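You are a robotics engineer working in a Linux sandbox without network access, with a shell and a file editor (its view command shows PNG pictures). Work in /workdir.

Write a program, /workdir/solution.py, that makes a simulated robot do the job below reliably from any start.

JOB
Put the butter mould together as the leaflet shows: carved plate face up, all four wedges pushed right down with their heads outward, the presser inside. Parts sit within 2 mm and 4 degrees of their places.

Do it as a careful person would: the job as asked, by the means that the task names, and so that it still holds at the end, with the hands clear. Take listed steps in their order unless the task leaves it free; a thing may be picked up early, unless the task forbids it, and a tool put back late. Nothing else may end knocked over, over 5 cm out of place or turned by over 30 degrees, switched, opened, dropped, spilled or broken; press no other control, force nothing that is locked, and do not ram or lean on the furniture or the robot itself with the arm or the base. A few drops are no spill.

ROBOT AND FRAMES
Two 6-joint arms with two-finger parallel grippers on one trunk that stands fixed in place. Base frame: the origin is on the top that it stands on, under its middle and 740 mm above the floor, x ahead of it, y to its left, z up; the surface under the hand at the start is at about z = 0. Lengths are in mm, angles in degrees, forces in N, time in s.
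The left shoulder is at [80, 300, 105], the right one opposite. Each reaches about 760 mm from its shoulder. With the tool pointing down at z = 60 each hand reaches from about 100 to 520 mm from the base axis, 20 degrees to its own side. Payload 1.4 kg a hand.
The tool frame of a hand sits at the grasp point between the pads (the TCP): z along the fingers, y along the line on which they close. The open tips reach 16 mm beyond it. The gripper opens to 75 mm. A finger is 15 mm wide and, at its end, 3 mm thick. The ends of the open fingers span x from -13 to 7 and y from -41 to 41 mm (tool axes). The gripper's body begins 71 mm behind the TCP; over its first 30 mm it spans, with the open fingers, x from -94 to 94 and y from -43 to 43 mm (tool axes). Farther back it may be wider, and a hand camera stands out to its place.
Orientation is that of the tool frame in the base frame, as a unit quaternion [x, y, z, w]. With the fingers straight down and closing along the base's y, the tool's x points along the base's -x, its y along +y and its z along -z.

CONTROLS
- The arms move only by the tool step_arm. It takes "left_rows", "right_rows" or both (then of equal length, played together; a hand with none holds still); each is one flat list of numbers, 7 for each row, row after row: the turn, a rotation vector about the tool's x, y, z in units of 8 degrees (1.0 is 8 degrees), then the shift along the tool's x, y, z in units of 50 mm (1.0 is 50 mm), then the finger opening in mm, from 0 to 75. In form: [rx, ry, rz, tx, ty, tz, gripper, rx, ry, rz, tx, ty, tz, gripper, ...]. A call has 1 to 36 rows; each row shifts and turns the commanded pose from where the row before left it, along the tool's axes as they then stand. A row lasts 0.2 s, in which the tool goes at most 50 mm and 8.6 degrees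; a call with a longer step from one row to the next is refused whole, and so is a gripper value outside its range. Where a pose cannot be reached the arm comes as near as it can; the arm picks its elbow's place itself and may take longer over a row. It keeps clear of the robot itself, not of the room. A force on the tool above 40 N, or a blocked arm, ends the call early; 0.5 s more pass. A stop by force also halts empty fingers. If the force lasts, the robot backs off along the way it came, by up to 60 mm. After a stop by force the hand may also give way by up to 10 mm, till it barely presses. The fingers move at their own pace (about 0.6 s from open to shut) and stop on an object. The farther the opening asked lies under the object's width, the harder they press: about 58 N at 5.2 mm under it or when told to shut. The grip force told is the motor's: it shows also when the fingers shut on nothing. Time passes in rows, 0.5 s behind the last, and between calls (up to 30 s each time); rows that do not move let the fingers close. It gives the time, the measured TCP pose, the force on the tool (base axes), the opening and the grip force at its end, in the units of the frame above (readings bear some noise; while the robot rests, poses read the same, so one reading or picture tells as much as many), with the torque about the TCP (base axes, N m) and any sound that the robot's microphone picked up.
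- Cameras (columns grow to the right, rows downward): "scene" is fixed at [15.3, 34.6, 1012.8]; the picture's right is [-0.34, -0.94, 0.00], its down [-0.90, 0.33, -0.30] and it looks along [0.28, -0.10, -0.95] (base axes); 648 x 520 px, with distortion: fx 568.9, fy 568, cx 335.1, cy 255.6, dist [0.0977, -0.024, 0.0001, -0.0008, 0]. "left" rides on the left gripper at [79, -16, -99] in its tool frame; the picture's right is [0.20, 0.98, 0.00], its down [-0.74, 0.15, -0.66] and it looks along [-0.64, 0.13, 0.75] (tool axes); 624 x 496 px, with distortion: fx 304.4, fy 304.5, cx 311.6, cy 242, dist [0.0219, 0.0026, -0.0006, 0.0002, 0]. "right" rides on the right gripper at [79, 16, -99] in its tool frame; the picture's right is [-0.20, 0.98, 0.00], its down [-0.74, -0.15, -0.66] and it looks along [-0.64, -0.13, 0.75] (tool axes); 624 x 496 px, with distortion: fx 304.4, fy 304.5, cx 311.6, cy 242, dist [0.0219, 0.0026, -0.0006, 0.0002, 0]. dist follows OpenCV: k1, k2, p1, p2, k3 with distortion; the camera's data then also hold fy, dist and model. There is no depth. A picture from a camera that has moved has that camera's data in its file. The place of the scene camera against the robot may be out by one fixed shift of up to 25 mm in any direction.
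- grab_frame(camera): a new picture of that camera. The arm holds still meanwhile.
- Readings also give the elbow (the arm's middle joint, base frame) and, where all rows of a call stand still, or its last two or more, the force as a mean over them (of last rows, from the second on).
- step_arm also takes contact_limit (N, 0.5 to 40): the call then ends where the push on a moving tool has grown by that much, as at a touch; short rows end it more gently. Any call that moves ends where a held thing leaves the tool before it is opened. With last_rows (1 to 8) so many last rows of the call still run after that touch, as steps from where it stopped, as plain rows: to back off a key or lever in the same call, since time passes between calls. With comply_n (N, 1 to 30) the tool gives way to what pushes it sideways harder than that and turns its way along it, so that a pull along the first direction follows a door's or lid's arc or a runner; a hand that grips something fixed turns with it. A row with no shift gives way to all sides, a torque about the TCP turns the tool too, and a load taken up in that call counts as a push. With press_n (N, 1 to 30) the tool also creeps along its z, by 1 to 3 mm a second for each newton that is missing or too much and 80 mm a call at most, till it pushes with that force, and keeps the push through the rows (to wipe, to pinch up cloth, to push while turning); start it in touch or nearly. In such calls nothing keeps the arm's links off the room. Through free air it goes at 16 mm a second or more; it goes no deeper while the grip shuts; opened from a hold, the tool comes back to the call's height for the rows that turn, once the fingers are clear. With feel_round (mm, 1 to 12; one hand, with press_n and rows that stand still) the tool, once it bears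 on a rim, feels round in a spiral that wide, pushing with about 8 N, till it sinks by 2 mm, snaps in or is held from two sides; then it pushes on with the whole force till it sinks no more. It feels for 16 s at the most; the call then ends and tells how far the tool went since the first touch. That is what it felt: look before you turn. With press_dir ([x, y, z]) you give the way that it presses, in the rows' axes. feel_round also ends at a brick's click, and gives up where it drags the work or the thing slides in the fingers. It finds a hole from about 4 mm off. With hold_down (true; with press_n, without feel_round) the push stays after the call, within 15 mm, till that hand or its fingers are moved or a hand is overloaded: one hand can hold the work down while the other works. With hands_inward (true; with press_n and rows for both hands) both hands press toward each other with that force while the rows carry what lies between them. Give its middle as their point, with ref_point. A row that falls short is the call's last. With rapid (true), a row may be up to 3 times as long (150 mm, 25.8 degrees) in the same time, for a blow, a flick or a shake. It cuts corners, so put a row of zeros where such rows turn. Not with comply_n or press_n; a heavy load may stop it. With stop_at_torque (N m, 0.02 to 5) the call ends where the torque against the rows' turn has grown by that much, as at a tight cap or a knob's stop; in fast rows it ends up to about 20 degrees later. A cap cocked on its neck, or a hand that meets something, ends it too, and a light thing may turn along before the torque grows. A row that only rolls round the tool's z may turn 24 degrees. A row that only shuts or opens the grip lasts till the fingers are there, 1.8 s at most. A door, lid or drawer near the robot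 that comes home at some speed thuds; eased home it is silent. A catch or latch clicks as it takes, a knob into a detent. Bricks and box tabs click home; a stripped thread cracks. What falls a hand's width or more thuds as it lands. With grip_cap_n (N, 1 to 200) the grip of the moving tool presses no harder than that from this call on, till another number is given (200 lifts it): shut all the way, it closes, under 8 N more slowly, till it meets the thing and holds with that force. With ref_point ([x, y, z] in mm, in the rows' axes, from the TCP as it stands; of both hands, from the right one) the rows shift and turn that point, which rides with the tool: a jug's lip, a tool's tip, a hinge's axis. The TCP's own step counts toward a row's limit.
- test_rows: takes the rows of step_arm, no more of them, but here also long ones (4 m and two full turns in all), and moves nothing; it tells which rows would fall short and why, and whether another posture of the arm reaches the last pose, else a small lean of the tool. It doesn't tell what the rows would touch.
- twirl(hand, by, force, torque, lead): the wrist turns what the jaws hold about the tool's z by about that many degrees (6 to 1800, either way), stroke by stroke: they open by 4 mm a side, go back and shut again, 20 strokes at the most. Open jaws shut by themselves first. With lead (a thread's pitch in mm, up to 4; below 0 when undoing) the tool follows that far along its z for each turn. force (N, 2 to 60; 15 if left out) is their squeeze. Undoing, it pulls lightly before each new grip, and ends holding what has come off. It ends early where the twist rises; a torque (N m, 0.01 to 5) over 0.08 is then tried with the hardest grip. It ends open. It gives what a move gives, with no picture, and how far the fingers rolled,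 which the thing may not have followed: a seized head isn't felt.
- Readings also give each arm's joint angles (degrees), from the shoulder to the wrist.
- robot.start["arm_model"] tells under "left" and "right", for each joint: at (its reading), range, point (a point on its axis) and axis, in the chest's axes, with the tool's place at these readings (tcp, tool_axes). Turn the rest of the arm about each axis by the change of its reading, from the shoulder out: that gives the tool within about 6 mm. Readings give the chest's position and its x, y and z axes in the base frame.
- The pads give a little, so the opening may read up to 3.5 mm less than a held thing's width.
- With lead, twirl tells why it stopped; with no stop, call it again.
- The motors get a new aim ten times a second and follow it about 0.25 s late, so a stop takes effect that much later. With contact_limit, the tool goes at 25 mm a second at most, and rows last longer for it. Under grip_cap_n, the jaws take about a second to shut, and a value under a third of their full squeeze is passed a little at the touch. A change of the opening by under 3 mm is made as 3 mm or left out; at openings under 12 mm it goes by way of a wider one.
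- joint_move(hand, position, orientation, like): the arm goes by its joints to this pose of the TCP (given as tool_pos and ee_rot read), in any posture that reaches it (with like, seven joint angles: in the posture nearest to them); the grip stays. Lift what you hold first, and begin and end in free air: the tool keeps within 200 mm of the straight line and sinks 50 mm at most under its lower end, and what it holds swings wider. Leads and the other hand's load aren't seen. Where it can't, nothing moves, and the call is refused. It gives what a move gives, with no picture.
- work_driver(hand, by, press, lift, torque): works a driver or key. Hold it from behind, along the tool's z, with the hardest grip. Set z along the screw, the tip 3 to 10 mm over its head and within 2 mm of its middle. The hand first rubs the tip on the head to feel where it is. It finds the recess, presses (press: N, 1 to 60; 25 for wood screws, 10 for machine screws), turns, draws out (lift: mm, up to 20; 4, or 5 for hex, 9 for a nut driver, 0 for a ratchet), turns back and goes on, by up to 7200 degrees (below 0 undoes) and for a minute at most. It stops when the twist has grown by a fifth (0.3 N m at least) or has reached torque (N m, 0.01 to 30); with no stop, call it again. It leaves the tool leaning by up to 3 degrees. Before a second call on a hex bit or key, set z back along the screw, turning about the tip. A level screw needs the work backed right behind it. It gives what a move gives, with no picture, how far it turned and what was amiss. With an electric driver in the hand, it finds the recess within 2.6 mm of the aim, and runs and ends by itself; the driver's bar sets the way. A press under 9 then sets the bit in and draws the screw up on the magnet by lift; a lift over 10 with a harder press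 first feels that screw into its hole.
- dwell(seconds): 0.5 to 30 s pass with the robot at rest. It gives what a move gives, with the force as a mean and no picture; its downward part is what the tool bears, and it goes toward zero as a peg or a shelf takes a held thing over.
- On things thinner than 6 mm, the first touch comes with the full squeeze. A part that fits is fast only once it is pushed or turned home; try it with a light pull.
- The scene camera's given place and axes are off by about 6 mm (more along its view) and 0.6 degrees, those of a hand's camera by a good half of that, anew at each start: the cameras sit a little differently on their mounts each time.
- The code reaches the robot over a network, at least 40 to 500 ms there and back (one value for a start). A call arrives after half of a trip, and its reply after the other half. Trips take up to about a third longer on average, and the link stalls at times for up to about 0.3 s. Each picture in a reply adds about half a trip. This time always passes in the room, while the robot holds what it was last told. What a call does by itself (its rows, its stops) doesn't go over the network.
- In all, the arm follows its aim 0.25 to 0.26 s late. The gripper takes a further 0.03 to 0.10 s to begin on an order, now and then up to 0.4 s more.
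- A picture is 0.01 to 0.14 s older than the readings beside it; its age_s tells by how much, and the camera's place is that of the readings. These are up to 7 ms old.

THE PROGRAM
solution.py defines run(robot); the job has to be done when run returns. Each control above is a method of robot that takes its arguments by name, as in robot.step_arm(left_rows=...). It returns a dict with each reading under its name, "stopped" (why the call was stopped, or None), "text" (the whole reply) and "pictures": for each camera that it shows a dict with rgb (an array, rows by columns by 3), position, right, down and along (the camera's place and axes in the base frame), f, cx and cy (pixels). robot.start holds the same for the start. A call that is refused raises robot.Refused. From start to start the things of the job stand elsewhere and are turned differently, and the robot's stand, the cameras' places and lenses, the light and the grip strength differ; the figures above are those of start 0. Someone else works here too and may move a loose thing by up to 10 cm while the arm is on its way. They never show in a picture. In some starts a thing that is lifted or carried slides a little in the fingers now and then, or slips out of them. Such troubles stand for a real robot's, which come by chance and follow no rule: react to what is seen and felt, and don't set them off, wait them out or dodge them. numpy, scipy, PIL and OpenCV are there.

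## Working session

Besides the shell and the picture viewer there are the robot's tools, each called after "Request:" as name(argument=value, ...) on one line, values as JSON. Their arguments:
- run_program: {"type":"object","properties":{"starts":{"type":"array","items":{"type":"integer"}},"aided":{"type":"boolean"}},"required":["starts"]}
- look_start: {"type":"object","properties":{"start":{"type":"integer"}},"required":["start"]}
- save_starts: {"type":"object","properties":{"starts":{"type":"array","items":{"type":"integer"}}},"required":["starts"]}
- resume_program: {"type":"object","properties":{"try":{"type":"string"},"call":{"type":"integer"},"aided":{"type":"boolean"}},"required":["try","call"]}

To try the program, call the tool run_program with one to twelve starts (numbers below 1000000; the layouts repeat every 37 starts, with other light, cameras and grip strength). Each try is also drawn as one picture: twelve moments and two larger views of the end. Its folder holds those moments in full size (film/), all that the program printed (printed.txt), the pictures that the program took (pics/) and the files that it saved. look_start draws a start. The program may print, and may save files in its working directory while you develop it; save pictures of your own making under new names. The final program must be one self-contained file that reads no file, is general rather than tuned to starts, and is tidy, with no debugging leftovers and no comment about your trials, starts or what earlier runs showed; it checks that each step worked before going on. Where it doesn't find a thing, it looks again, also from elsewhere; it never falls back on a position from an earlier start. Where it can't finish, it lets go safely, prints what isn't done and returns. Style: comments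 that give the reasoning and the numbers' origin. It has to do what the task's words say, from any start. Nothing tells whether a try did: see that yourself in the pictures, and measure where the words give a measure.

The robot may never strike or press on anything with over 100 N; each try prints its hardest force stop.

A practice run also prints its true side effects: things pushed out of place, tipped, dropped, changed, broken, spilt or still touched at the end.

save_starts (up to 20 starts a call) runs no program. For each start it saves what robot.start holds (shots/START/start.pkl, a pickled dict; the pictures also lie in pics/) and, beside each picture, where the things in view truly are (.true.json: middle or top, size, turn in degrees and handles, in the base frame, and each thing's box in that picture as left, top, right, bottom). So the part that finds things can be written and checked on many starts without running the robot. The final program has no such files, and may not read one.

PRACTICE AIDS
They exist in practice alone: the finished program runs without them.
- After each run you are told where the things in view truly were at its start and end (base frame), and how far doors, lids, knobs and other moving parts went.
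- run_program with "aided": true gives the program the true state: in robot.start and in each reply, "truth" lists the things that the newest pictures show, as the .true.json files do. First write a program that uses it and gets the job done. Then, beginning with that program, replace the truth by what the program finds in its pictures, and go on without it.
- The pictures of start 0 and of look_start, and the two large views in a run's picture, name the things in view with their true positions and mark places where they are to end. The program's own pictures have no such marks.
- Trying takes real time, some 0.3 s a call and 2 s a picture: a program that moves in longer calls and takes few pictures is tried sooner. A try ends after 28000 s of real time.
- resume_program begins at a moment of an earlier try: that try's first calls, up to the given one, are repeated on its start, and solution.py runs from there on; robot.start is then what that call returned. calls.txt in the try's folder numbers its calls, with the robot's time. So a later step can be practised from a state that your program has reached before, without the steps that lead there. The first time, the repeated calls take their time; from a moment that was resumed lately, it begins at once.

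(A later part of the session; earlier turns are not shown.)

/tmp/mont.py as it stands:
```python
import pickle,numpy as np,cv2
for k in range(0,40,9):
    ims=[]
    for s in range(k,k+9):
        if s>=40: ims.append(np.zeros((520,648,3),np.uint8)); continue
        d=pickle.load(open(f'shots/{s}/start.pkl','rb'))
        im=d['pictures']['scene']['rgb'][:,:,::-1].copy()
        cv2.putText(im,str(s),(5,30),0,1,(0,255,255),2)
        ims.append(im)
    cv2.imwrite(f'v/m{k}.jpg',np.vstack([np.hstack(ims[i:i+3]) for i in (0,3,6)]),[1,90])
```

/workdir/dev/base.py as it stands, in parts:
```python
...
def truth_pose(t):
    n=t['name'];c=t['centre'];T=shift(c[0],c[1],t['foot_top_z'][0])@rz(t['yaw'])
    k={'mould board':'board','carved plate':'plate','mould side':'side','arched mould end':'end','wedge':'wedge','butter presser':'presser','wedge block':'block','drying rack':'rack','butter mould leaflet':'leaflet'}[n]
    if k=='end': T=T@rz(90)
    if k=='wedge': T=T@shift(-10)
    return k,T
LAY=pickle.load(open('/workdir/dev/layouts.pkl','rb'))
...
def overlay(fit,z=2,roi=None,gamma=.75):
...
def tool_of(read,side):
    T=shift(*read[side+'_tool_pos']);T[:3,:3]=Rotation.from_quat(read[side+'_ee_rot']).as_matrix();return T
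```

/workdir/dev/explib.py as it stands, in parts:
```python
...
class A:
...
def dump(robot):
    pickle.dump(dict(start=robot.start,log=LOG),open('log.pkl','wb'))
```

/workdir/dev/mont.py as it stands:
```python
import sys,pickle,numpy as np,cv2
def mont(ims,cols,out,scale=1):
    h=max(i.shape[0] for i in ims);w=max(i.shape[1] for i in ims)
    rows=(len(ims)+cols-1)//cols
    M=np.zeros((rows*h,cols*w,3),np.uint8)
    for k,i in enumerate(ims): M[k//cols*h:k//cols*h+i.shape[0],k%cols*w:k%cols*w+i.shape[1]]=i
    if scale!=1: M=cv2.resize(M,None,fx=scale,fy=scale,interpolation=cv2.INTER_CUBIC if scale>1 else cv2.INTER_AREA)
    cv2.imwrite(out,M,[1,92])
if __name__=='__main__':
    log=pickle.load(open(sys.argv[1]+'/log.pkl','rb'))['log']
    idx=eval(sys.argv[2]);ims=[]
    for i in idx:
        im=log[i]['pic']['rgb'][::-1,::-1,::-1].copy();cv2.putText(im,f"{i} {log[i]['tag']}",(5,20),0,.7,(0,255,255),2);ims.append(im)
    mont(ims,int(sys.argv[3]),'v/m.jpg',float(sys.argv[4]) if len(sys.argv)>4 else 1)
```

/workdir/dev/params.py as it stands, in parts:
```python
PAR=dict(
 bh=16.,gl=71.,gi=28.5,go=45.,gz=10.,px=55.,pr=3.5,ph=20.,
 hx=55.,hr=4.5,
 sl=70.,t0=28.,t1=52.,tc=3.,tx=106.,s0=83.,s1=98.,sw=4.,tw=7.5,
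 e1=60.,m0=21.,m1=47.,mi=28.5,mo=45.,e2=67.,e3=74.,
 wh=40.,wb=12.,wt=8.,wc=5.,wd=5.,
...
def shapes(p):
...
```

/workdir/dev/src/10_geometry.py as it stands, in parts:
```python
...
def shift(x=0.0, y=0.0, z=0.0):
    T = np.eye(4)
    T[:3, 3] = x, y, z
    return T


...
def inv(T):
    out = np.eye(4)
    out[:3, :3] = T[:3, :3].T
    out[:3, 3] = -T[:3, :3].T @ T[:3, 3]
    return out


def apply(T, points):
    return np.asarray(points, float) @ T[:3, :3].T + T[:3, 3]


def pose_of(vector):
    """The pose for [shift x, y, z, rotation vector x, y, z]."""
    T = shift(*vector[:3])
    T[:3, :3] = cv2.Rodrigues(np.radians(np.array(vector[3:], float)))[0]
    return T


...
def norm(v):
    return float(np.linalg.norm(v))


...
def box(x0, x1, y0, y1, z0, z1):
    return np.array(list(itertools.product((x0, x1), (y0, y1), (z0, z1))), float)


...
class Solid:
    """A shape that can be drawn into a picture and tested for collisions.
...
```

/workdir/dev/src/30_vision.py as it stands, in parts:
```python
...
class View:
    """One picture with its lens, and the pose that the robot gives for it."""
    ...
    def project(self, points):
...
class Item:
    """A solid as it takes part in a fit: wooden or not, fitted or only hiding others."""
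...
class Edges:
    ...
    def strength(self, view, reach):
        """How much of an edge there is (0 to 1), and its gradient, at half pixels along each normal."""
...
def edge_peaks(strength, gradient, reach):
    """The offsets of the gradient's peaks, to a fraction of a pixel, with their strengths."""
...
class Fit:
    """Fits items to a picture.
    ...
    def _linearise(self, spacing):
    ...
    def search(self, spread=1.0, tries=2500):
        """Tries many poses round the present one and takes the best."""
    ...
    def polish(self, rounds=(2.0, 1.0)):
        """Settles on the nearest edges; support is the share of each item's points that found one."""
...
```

View /workdir/v/m.jpg

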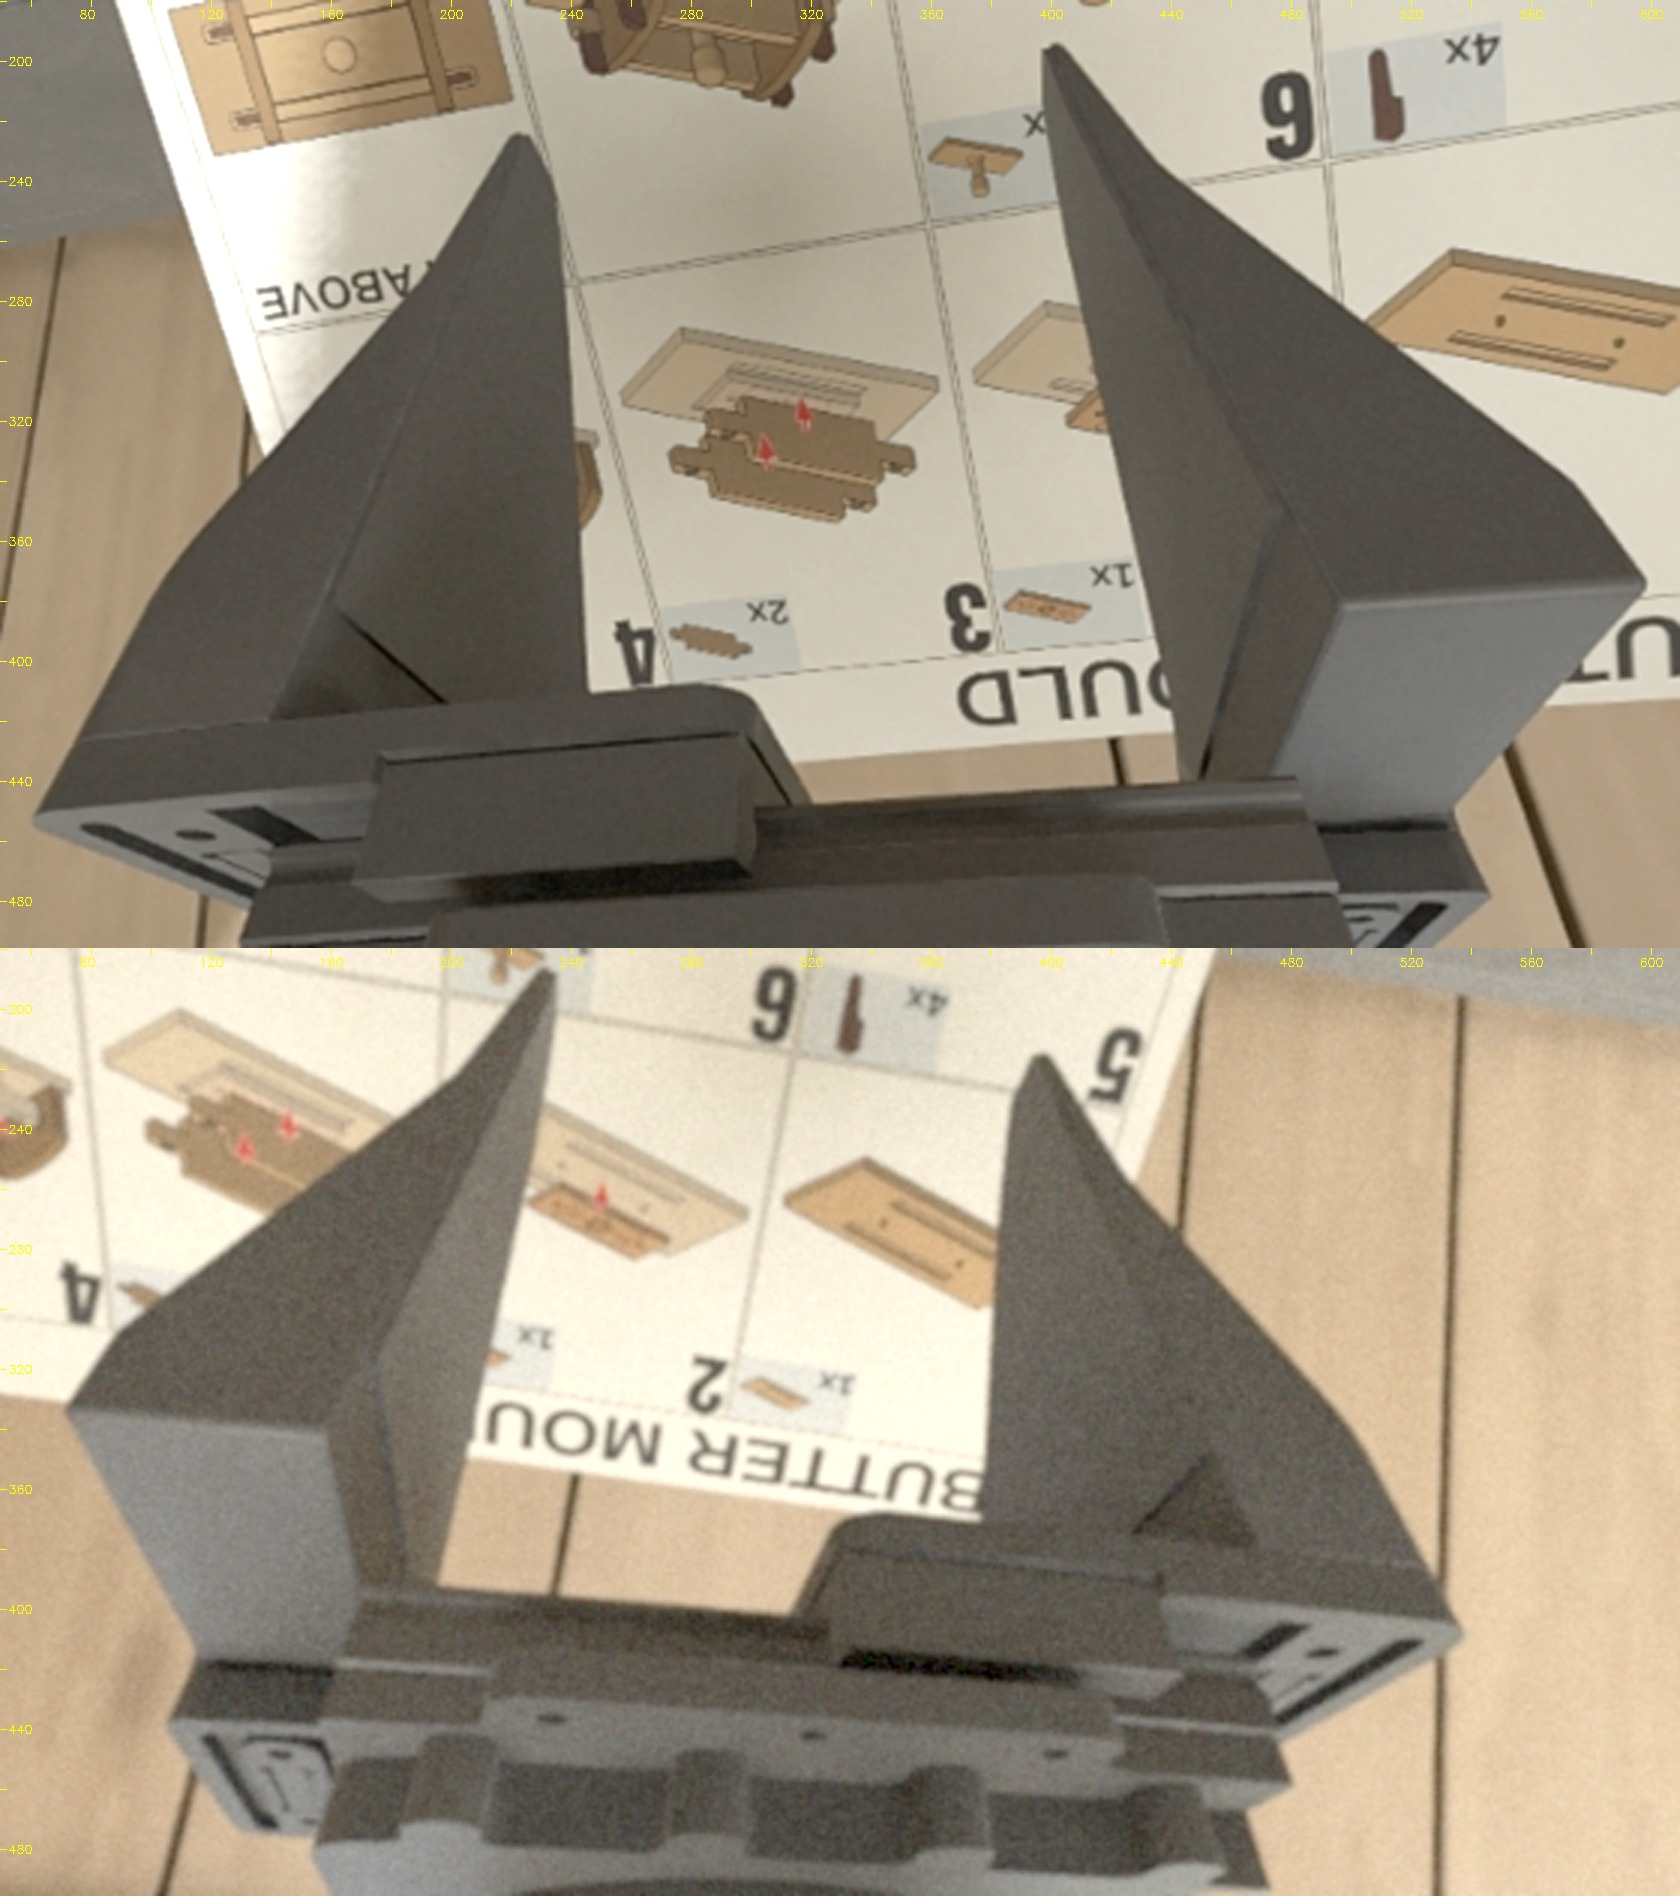

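```bash
cd /workdir; cat >> dev/base.py <<'E'
MOUNT={'left':pose_of([78.95,-16.35,-98.35,-34.35,-27.94,74.69]),'right':pose_of([78.9,16.35,-99.5,-29.46,-36.26,96.82])}
def ba_step(fits,par,shapes,free,prior=3.,width=1.0):
    """fits: list of (fit, names of the items' shapes). One Gauss-Newton step on the shape parameters."""
    base={k:np.vstack(v[0]) for k,v in shapes(par).items()}
    D=[{k:(np.vstack(v[0])-base[k])/.01 for k,v in shapes({**par,n:par[n]+.01}).items()} for n in free]
    H=np.eye(len(free))/prior**2;g=np.zeros(len(free));res=[]
    for f,names in fits:
        e,S,worth=f._linearise(3)
        if len(S)<10: continue
        reach=int(2.5*width+1.5);o,w=edge_peaks(*e.strength(f.view,reach),reach)
        pull=w*np.exp(-.5*(o/width)**2);tot=pull.sum(1);r=(pull*o).sum(1)/(tot+1e-9);tr=worth*f.SHARE*tot/(tot+.25)/width**2
        poses=f.poses_of(f.x);A=np.zeros((len(r),len(free)))
        for k,n in enumerate(names):
            m=(e.owner==k)
            if not m.any() or n not in base: continue
            ends,share=f.items[k].solid.source;m&=e.index<len(ends);ii=e.index[m]
            for j,d in enumerate(D):
                if not d[n].any(): continue
                dp=(d[n][ends[ii,0]]*(1-share[ii])+d[n][ends[ii,1]]*share[ii])@poses[k][:3,:3].T
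                A[m,j]=((f.view.project(e.points[m]+.01*dp)-e.pixels[m])*e.normals[m]).sum(1)/.01
        Hx=S.T@(tr[:,None]*S)+np.eye(S.shape[1]);B=S.T@(tr[:,None]*A);gx=S.T@(tr*r)-f.x
        H+=A.T@(tr[:,None]*A)-B.T@np.linalg.solve(Hx,B);g+=A.T@(tr*r)-B.T@np.linalg.solve(Hx,gx);res+=list(r[tot>.15])
    d=np.linalg.solve(H,g)
    return {**par,**{n:par[n]+x for n,x in zip(free,d)}},np.sqrt(np.diag(np.linalg.inv(H))),np.sqrt(np.mean(np.square(res)))
E
cat > /tmp/t.py <<'E'
exec(open('dev/base.py').read())
from scipy.optimize import least_squares
log=pickle.load(open('runs/007_start0/log.pkl','rb'))['log']
for i,side,pts in((0,'right',[((223,224),(401,194)),((193,275),(436,235)),((107,368),(574,340)),((161,381),(477,349)),((235,245),(397.5,212))]),(6,'left',[((232,186),(397,215)),((201,223),(425,258)),((88,309),(501,342)),((175,318),(451,350)),((234,200),(387,232))])):
    v=View(log[i]['pic']);Ci=inv(MOUNT[side])
    def res(x):
        out=[]
        for k,(a,b) in enumerate(pts):
            p=x[3+3*k:6+3*k];out+=list((v.project(apply(Ci,np.array([p*[1,-1,1],p])-x[:3]))-[a,b]).ravel())
        return np.r_[out,x[:3]*.05,x[4]-38.5,x[[0,2]]*10]
    r=least_squares(res,np.r_[0,0,0,np.tile([0,40,-20],5)]);print(r.x.reshape(-1,3),np.abs(r.fun).max())
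E
python3 /tmp/t.py
```

```text
[[  0.     0.18   0.  ]
 [  6.19  38.5    7.04]
 [  6.04  43.95 -21.18]
 [ -8.13  71.49 -51.46]
 [  4.02  41.75 -60.49]
 [ -3.97  37.01   6.46]] 11.11417446621482
[[ -0.    -2.03   0.  ]
 [  3.82  38.5   18.92]
 [  3.73  44.28  -9.08]
 [ -7.31  68.71 -40.45]
 [  4.02  40.08 -50.02]
 [ -5.83  37.71  20.05]] 8.460664977821523
```

```bash
cd /workdir; cat > dev/fingerpar.py <<'E'
FP=dict(z0=10.,n0=5.,f0=-5.,t0=2.,z1=-15.,n1=5.,t1=6.5,z2=-43.,n2=5.,t2=21.,z3=-56.,n3=5.,t3=24.,f3=-50.,zb=7.,fb=-9.)
def fshapes(p):
    g=type('P',(),p)
    far=lambda z:g.fb+(g.f3-g.fb)*(z-g.zb)/(g.z3-g.zb)
    lev=lambda z,n,f,t:box(f,n,0,t,z,z)[::2]
    k=(g.zb-g.z0)/(g.z1-g.z0)
    L0=lev(g.z0,g.n0,g.f0,g.t0);Lb=lev(g.zb,g.n0+k*(g.n1-g.n0),g.fb,g.t0+k*(g.t1-g.t0));L1=lev(g.z1,g.n1,far(g.z1),g.t1);L2=lev(g.z2,g.n2,far(g.z2),g.t2);L3=lev(g.z3,g.n3,g.f3,g.t3)
    P=[np.vstack(x) for x in((L0,Lb),(Lb,L1),(L1,L2),(L2,L3))]
    return {'fp':(P,()),'fm':([q*[1,-1,1] for q in P],())}
E
cat > /tmp/t.py <<'E'
exec(open('dev/base.py').read());exec(open('dev/fingerpar.py').read())
data=[]
for s in range(40):
    d=pickle.load(open(f'shots/{s}/start.pkl','rb'))
    for side in('left','right'): data.append((s,side,View(d['pictures'][side]),d[side+'_finger_gap']))
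log=pickle.load(open('runs/007_start0/log.pkl','rb'))['log']
for l in log[:12]: data.append((0,l['cam'],View(l['pic']),l['read'][l['cam']+'_finger_gap']))
SIG=np.array([4,4,4,.5,.5,.5]);X=[None]*len(data)
body=Solid([box(-94,12,-70,70,-100,-50)],edges=False)
par=FP
for it in range(14):
    SO={k:Solid(*v,step=1.5) for k,v in fshapes(par).items()};fits=[]
    for i,(s,side,v,gap) in enumerate(data):
        def poses(x,side=side,gap=gap):
            T=inv(MOUNT[side]@pose_of(x*SIG));return [T@shift(0,gap/2),T@shift(0,-gap/2),T]
        f=Fit(v,[Item(SO['fp'],wooden=False),Item(SO['fm'],wooden=False),Item(body,False,False)],poses,6,X[i])
        if it in(0,3,6,9): f.search()
        f.polish((3,2) if it<5 else (1.5,1));X[i]=f.x;fits.append((f,['fp','fm','']))
    par,sd,rms=ba_step(fits,par,fshapes,list(par),width=3 if it<5 else 1.2)
    print(it,round(rms,2),np.mean([f.support[:2] for f,_ in fits]).round(2),(np.mean(X,0)*SIG),(np.std(X,0)*SIG))
print({k:round(float(v),1) for k,v in par.items()},sd)
print(np.array(X)[[0,1]+list(range(80,92))]*SIG)
pickle.dump((par,X),open('/tmp/fp.pkl','wb'))
mont([overlay(fits[i][0],1) for i in(0,1,2,3,4,5,80,83,89)],3,'v/m.jpg')
E
time python3 /tmp/t.py
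```

```text
0 1.19 0.72 [-0.38  2.27 -2.43 -0.4  -0.02 -0.04] [1.7  2.09 3.37 0.15 0.11 0.21]
1 0.69 0.96 [-0.36 -0.65 -0.82 -0.5   0.01  0.02] [1.71 2.27 4.05 0.12 0.11 0.18]
2 0.52 0.98 [-0.35 -0.31 -0.12 -0.21  0.01  0.02] [1.67 2.24 4.1  0.12 0.09 0.16]
3 0.5 0.98 [-0.36 -0.06 -0.15 -0.12  0.01  0.02] [1.65 2.29 4.1  0.12 0.1  0.16]
4 0.51 0.98 [-0.36 -0.07 -0.15 -0.08  0.01  0.02] [1.64 2.28 4.1  0.13 0.1  0.16]
5 0.3 0.96 [-0.37 -0.2  -0.26 -0.17  0.01  0.02] [1.62 2.32 4.24 0.19 0.14 0.2 ]
6 0.27 0.96 [-0.37 -0.04 -0.08 -0.01  0.02  0.02] [1.61 2.29 4.23 0.2  0.15 0.21]
7 0.26 0.96 [-0.37 -0.03 -0.05  0.    0.02  0.02] [1.61 2.28 4.22 0.2  0.15 0.21]
8 0.26 0.96 [-0.37 -0.02 -0.07  0.    0.02  0.02] [1.61 2.28 4.22 0.2  0.16 0.21]
9 0.26 0.96 [-0.37 -0.02 -0.06  0.    0.02  0.02] [1.61 2.28 4.22 0.2  0.16 0.21]
10 0.26 0.96 [-0.37 -0.01 -0.07  0.    0.02  0.02] [1.61 2.28 4.21 0.2  0.16 0.21]
11 0.26 0.96 [-0.37 -0.   -0.07  0.    0.02  0.02] [1.61 2.28 4.22 0.2  0.16 0.21]
12 0.26 0.96 [-0.37 -0.   -0.08  0.    0.02  0.02] [1.61 2.28 4.22 0.2  0.16 0.21]
13 0.26 0.96 [-0.37  0.   -0.08  0.    0.02  0.02] [1.61 2.28 4.22 0.2  0.16 0.21]
{'z0': 14.6, 'n0': 6.1, 'f0': -5.0, 't0': 2.7, 'z1': -13.7, 'n1': 7.1, 't1': 6.9, 'z2': -43.3, 'n2': 7.4, 't2': 19.0, 'z3': -54.1, 'n3': 7.7, 't3': 23.2, 'f3': -54.0, 'zb': 0.8, 'fb': -17.4} [0.44 0.42 0.53 0.1  0.59 0.45 0.16 2.75 0.5  1.16 2.43 1.31 1.49 1.75 1.47 1.15]
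[[-1.28  1.08 -6.27  0.07 -0.14 -0.01]
 [ 0.34 -5.02  4.19 -0.14  0.08  0.11]
 [ 0.13 -5.    4.17 -0.08  0.15  0.09]
 [-0.2  -4.67  4.32  0.08  0.28  0.11]
 [-0.85 -4.33  5.12  0.26  0.51 -0.07]
 [-1.22 -3.83  6.08  0.44  0.7  -0.12]
 [-0.3  -4.54 -3.65  0.38  0.22  0.18]
 [ 0.18 -4.99  4.19 -0.07  0.13  0.11]
 [-1.51  0.98 -6.14  0.1  -0.04 -0.  ]
 [-1.31  1.18 -5.98  0.17 -0.11 -0.02]
 [-0.5   1.16 -4.08  0.3  -0.37  0.29]
 [-0.28  1.59 -2.57  0.47 -0.51  0.21]
 [-1.35  0.23 -2.09  0.26  0.18  0.37]
 [-1.54  0.95 -6.16  0.09 -0.03 -0.01]]
real	0m26.664s
user	0m33.711s
sys	0m1.514s
```

View /workdir/v/m.jpg

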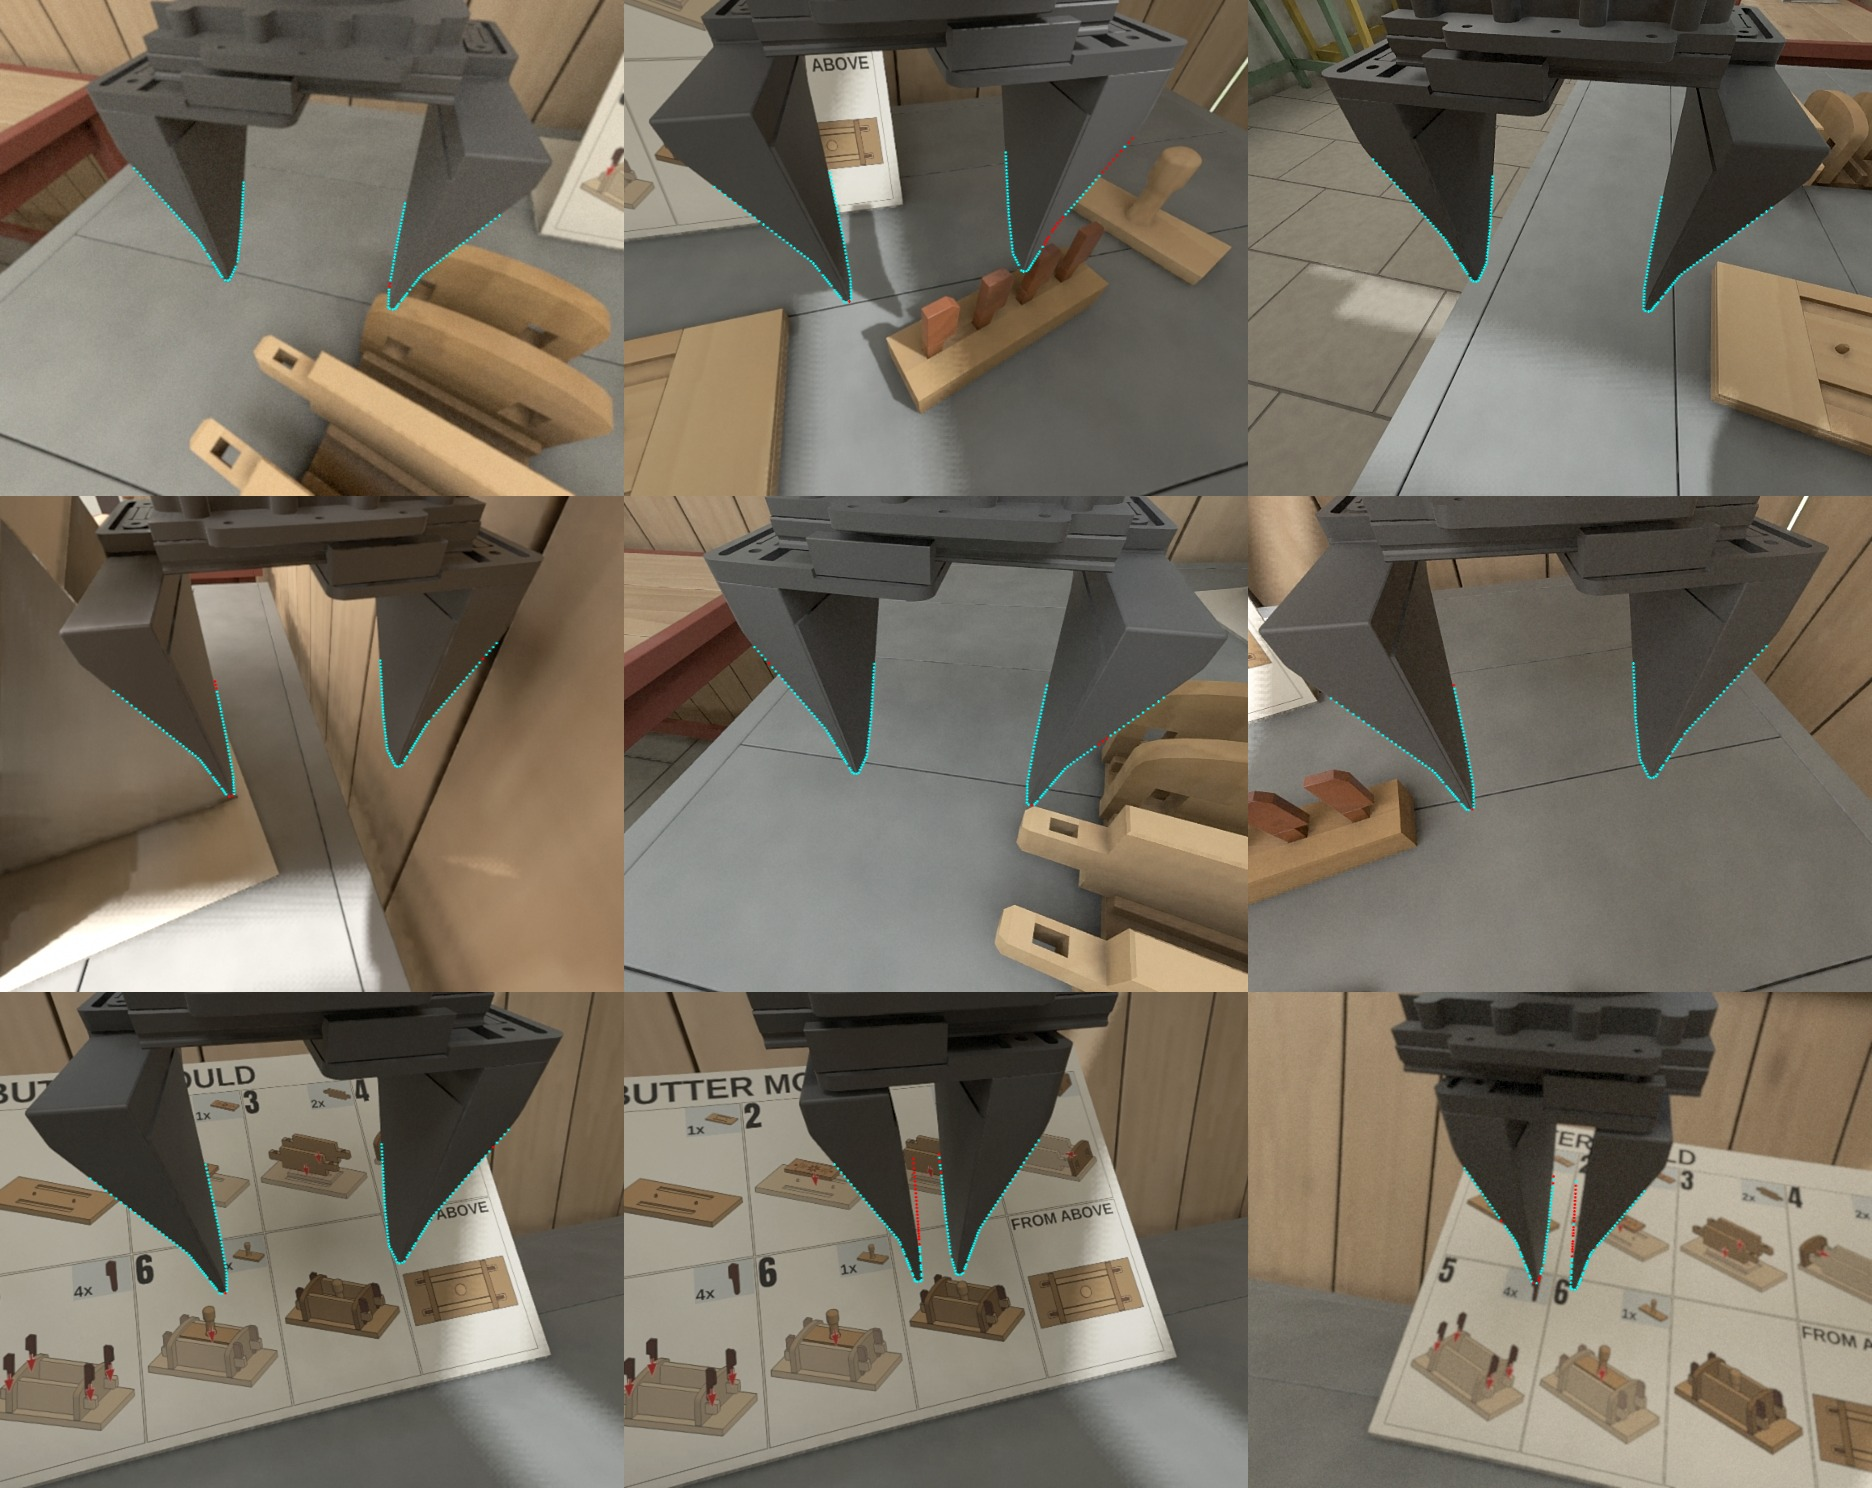

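```bash
cd /workdir; python3 - <<'E'
s=open('dev/base.py').read()
a=s.index('def ba_step')
s=s[:a]+'''def ba_step(groups,par,shapes,free,prior=3.,width=1.0):
    """groups: lists of (fit, names of the items' shapes) that share x. One Gauss-Newton step on the shape parameters."""
    base={k:np.vstack(v[0]) for k,v in shapes(par).items()}
    D=[{k:(np.vstack(v[0])-base[k])/.01 for k,v in shapes({**par,n:par[n]+.01}).items()} for n in free]
    H=np.eye(len(free))/prior**2;g=np.zeros(len(free));res=[];back=[]
    for grp in groups:
      x=grp[0][0].x;Hx=np.eye(len(x));B=np.zeros((len(x),len(free)));gx=-x
      for f,names in grp:
        f.x=x
        e,S,worth=f._linearise(3)
        if len(S)<10: continue
        reach=int(2.5*width+1.5);o,w=edge_peaks(*e.strength(f.view,reach),reach)
        pull=w*np.exp(-.5*(o/width)**2);tot=pull.sum(1);r=(pull*o).sum(1)/(tot+1e-9);tr=worth*f.SHARE*tot/(tot+.25)/width**2
        poses=f.poses_of(f.x);A=np.zeros((len(r),len(free)))
        for k,n in enumerate(names):
            m=(e.owner==k)
            if not m.any() or n not in base: continue
            ends,share=f.items[k].solid.source;m&=e.index<len(ends);ii=e.index[m]
            for j,d in enumerate(D):
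                if not d[n].any(): continue
                dp=(d[n][ends[ii,0]]*(1-share[ii])+d[n][ends[ii,1]]*share[ii])@poses[k][:3,:3].T
                A[m,j]=((f.view.project(e.points[m]+.01*dp)-e.pixels[m])*e.normals[m]).sum(1)/.01
        Hx+=S.T@(tr[:,None]*S);B+=S.T@(tr[:,None]*A);gx=gx+S.T@(tr*r);H+=A.T@(tr[:,None]*A);g+=A.T@(tr*r);res+=list(r[tot>.15])
      H-=B.T@np.linalg.solve(Hx,B);g-=B.T@np.linalg.solve(Hx,gx);back.append((Hx,B,gx))
    d=np.linalg.solve(H,g)
    for grp,(Hx,B,gx) in zip(groups,back):
        x=grp[0][0].x+np.linalg.solve(Hx,gx-B@d)
        for f,_ in grp: f.x=x
    return {**par,**{n:par[n]+x for n,x in zip(free,d)}},np.sqrt(np.diag(np.linalg.inv(H))),np.sqrt(np.mean(np.square(res)))
'''
open('dev/base.py','w').write(s)
E
cat > dev/fingerpar.py <<'E'
FP={'z0': 14.6, 'n0': 6.1, 'f0': -5.0, 't0': 2.7, 'z1': -13.7, 'n1': 7.1, 't1': 6.9, 'z2': -43.3, 'n2': 7.4, 't2': 19.0, 'n3': 7.7, 't3': 23.2, 'f3': -54.0, 'zb': 0.8, 'fb': -17.4,'i0':0.,'i3':1.}
def fshapes(p):
    g=type('P',(),p);z3=-54
    far=lambda z:g.fb+(g.f3-g.fb)*(z-g.zb)/(z3-g.zb)
    lev=lambda z,n,f,t:box(f,n,g.i0+(g.i3-g.i0)*(z-g.z0)/(z3-g.z0),t,z,z)[::2]
    k=(g.zb-g.z0)/(g.z1-g.z0)
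    L0=lev(g.z0,g.n0,g.f0,g.t0);Lb=lev(g.zb,g.n0+k*(g.n1-g.n0),g.fb,g.t0+k*(g.t1-g.t0));L1=lev(g.z1,g.n1,far(g.z1),g.t1);L2=lev(g.z2,g.n2,far(g.z2),g.t2);L3=lev(z3,g.n3,g.f3,g.t3)
    P=[np.vstack(x) for x in((L0,Lb),(Lb,L1),(L1,L2),(L2,L3))]
    return {'fp':(P,()),'fm':([q*[1,-1,1] for q in P],())}
E
cat > /tmp/t2.py <<'E'
exec(open('dev/base.py').read());exec(open('dev/fingerpar.py').read())
data=[]
for s in range(40):
    d=pickle.load(open(f'shots/{s}/start.pkl','rb'))
    for side in('left','right'): data.append([(side,View(d['pictures'][side]),d[side+'_finger_gap'])])
log=pickle.load(open('runs/007_start0/log.pkl','rb'))['log']
for l in log[:12]: data[l['cam']=='right']+=[(l['cam'],View(l['pic']),l['read'][l['cam']+'_finger_gap'])]*3
SIG=np.array([4,4,4,.4,.4,.4]);X=pickle.load(open('/tmp/fp.pkl','rb'))[1][:80]
body=Solid([box(-94,12,-70,70,-100,-50)],edges=False)
par=FP
for it in range(14):
    SO={k:Solid(*v,step=1.5) for k,v in fshapes(par).items()};G=[]
    for i,grp in enumerate(data):
      G.append([])
      for side,v,gap in grp:
        def poses(x,side=side,gap=gap):
            T=inv(MOUNT[side]@pose_of(x*SIG));return [T@shift(0,gap/2),T@shift(0,-gap/2),T]
        G[-1].append((Fit(v,[Item(SO['fp'],wooden=False),Item(SO['fm'],wooden=False),Item(body,False,False)],poses,6,X[i]),['fp','fm','']))
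    par,sd,rms=ba_step(G,par,fshapes,list(par),width=2.5 if it<5 else 1.2);X=[g[0][0].x for g in G]
print(it,round(rms,2),(np.mean(X,0)*SIG),(np.std(X,0)*SIG))
print({k:round(float(v),2) for k,v in par.items()},sd)
for g in G[:2]:
    print(g[0][0].x*SIG)
    for f,_ in g[1::3]: print('  ',f.polish((1,1)).x*SIG)
pickle.dump((par,X),open('/tmp/fp2.pkl','wb'))
for side in (0,1): print(np.mean(X[side::2],0)*SIG,np.std(X[side::2],0)*SIG,np.abs(X[side::2]).max(0)*SIG)
E
time python3 /tmp/t2.py
```

```text
13 0.37 [-0.31  0.03  0.03  0.01  0.    0.01] [1.78 2.08 4.04 0.09 0.1  0.14]
{'z0': 13.99, 'n0': 6.74, 'f0': -4.04, 't0': 2.49, 'z1': -13.2, 'n1': 7.15, 't1': 7.01, 'z2': -43.31, 'n2': 7.32, 't2': 19.38, 'n3': 7.41, 't3': 23.77, 'f3': -60.49, 'zb': 1.2, 'fb': -17.35, 'i0': -0.32, 'i3': 1.72} [0.51 0.46 0.57 0.11 0.56 0.45 0.13 2.77 0.46 1.16 1.2  1.13 1.13 1.32 1.19 0.08 0.14]
[-0.57  0.84 -6.05  0.17 -0.37  0.23]
   [-1.32  0.67 -6.13  0.09 -0.09  0.1 ]
   [-1.18  0.73 -5.86  0.11 -0.13  0.1 ]
   [-1.09  0.77 -4.56  0.19 -0.14  0.09]
   [-0.49  0.74 -1.35  0.32 -0.38  0.18]
   [-1.17 -0.08 -3.97  0.23 -0.14 -0.19]
   [-1.36  0.65 -6.16  0.07 -0.07  0.08]
[-1.14 -5.21  4.23 -0.05  0.62 -0.18]
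   [-0.23 -5.26  4.13 -0.07  0.26 -0.04]
   [-0.43 -5.07  4.3   0.02  0.34 -0.03]
   [-0.69 -4.83  4.85  0.13  0.44 -0.02]
   [-0.91 -4.65  7.28  0.29  0.53 -0.07]
   [-0.01 -5.32 -2.7   0.22  0.08  0.17]
   [-0.21 -5.26  4.15 -0.06  0.26 -0.03]
[-0.1   0.28 -0.85  0.   -0.03  0.  ] [1.95 2.03 4.   0.09 0.09 0.15] [4.8  5.25 8.59 0.22 0.37 0.34]
[-0.52 -0.22  0.91  0.01  0.04  0.02] [1.57 2.09 3.89 0.09 0.11 0.14] [4.02 5.21 8.18 0.19 0.62 0.34]
real	0m11.537s
user	0m10.549s
sys	0m1.158s
```

```bash
cd /workdir; cat >> dev/base.py <<'E'
exec(open('/workdir/dev/fingerpar.py').read())
FP={'z0': 13.99, 'n0': 6.74, 'f0': -4.04, 't0': 2.49, 'z1': -13.2, 'n1': 7.15, 't1': 7.01, 'z2': -43.31, 'n2': 7.32, 't2': 19.38, 'n3': 7.41, 't3': 23.77, 'f3': -60.49, 'zb': 1.2, 'fb': -17.35, 'i0': -0.32, 'i3': 1.72}
FS={k:Solid(*v,step=1.5) for k,v in fshapes(FP).items()}
BODY=Solid([box(-94,12,-70,70,-100,-52)],edges=False)
def mount_of(start,side):
    SIG=np.array([2,2,4,.35,.35,.35]);gap=start[side+'_finger_gap']
    def poses(x):
        T=inv(MOUNT[side]@pose_of(x*SIG));return [T@shift(0,gap/2),T@shift(0,-gap/2),T]
    f=Fit(View(start['pictures'][side]),[Item(FS['fp'],wooden=False),Item(FS['fm'],wooden=False),Item(BODY,False,False)],poses,6).search().polish()
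    return MOUNT[side]@pose_of(f.x*SIG)
def hand_items(M,gap):
    T=inv(M);return [Item(FS['fp'],False,False,1.5),Item(FS['fm'],False,False,1.5),Item(BODY,False,False,1)],[T@shift(0,gap/2),T@shift(0,-gap/2),T]
E
cat > dev/ba_parts.py <<'E'
exec(open('dev/base.py').read());exec(open('dev/params.py').read())
import os
views=[]
for r,idx in(('005',list(range(8,33))),('007',[12,16,17,18,19,20,21,22,23,24,25,26,27,28,29,30]),('008',[0])):
    L=pickle.load(open(f'runs/{r}_start0/log.pkl','rb'));M={s:mount_of(L['start'],s) for s in('left','right')}
    for i in idx:
        if i<len(L['log']): l=L['log'][i];views.append((View(l['pic']),tool_of(l['read'],l['cam']),M[l['cam']],l['read'][l['cam']+'_finger_gap'],l['cam']))
bodies=[truth_pose(t) for t in LAY[0] if 'leaf' not in t['name']]
SIG=np.array([5,5,5,2,2,2.])
def make(view,SO,x):
    v,tool,M,gap,side=view;hi,hp=hand_items(M,gap)
    def poses(x):
        Ci=inv(tool@pose_of(x[:6]*SIG)@M)
        return [Ci@T@pose_of([*(x[6+3*k:8+3*k]*.5),0,0,0,x[8+3*k]*.4]) for k,(n,T) in enumerate(bodies)]+hp
    items=[Item(SO[n],norm(apply(inv(tool@M)@T,SO[n].middle))<420,weight=.3 if n=='rack' else 1) for n,T in bodies]+hi
    return Fit(v,items,poses,6+3*len(bodies),x)
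if __name__=='__main__':
  par,X=pickle.load(open('dev/ba.pkl','rb')) if os.path.exists('dev/ba.pkl') and len(sys.argv)<3 else (PAR,[None]*len(views))
  par={**PAR,**{k:v for k,v in par.items() if k in PAR}}
  free=[k for k in par if k not in FIXED]
  for it,width in enumerate(eval(sys.argv[1])):
    SO={k:Solid(*v,step=2) for k,v in shapes(par).items()};G=[]
    for i,vw in enumerate(views):
        f=make(vw,SO,X[i])
        if X[i] is None: f.search().search(.3)
        elif it==2: f.search(.3)
        f.polish((width,));G.append([(f,[n for n,_ in bodies]+['']*3)])
    par,sd,rms=ba_step(G,par,shapes,free,width=width);X=[g[0][0].x for g in G];print(it,rms)
  print(' '.join(f'{k}={par[k]:.1f}({s:.1f})' for k,s in zip(free,sd)))
  pickle.dump((par,X),open('dev/ba.pkl','wb'))
E
echo "FIXED=['hx','hr']" >> dev/params.py
time python3 dev/ba_parts.py "[3,3,3,2.5,2,2,1.5,1.5]" new
cat > dev/show_ba.py <<'E'
import sys
__name__='x';exec(open('dev/ba_parts.py').read())
par,X=pickle.load(open('dev/ba.pkl','rb'));par={**PAR,**par};SO={k:Solid(*v,step=2) for k,v in shapes(par).items()}
mont([overlay(make(views[i],SO,X[i]),z,roi) for i,z,roi in eval(sys.argv[1])],int(sys.argv[2]),'v/m.jpg')
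E
python3 dev/show_ba.py "[(i,1,None) for i in (1,3,7,10,14,16,18,21,24)]" 3
```

```text
0 0.9789505566053627
1 0.8183643631716637
2 0.7523927085419594
3 0.6592542934961774
4 0.6018419308768826
5 0.5975932963167374
6 0.5170233291172841
7 0.5074421200814531
bh=14.9(0.2) gl=70.3(0.2) gi=28.5(0.1) go=44.5(0.1) gz=12.2(0.3) px=52.3(0.3) pr=2.5(0.2) ph=20.6(1.6) sl=70.1(0.2) t0=23.5(0.3) t1=47.7(0.2) tc=2.6(0.2) tx=107.0(0.2) s0=83.7(0.2) s1=97.0(0.2) sw=3.7(0.1) tw=7.7(0.1) e1=59.5(0.4) m0=16.9(0.6) m1=42.2(0.5) mi=28.6(0.3) mo=44.6(0.3) e2=70.1(0.4) e3=75.1(0.4) wh=37.7(0.4) wb=11.8(0.5) wt=7.5(1.7) wc=4.7(0.2) wd=6.4(0.5) kh=12.6(0.2) k0=10.0(0.2) k1=15.0(0.3) ka=46.9(1.8) kb=61.8(1.3) k2=11.2(0.4) r0=7.2(0.4) ri=8.4(0.2) ro=15.1(0.1)
real	0m40.613s
user	1m14.885s
sys	0m0.633s
```

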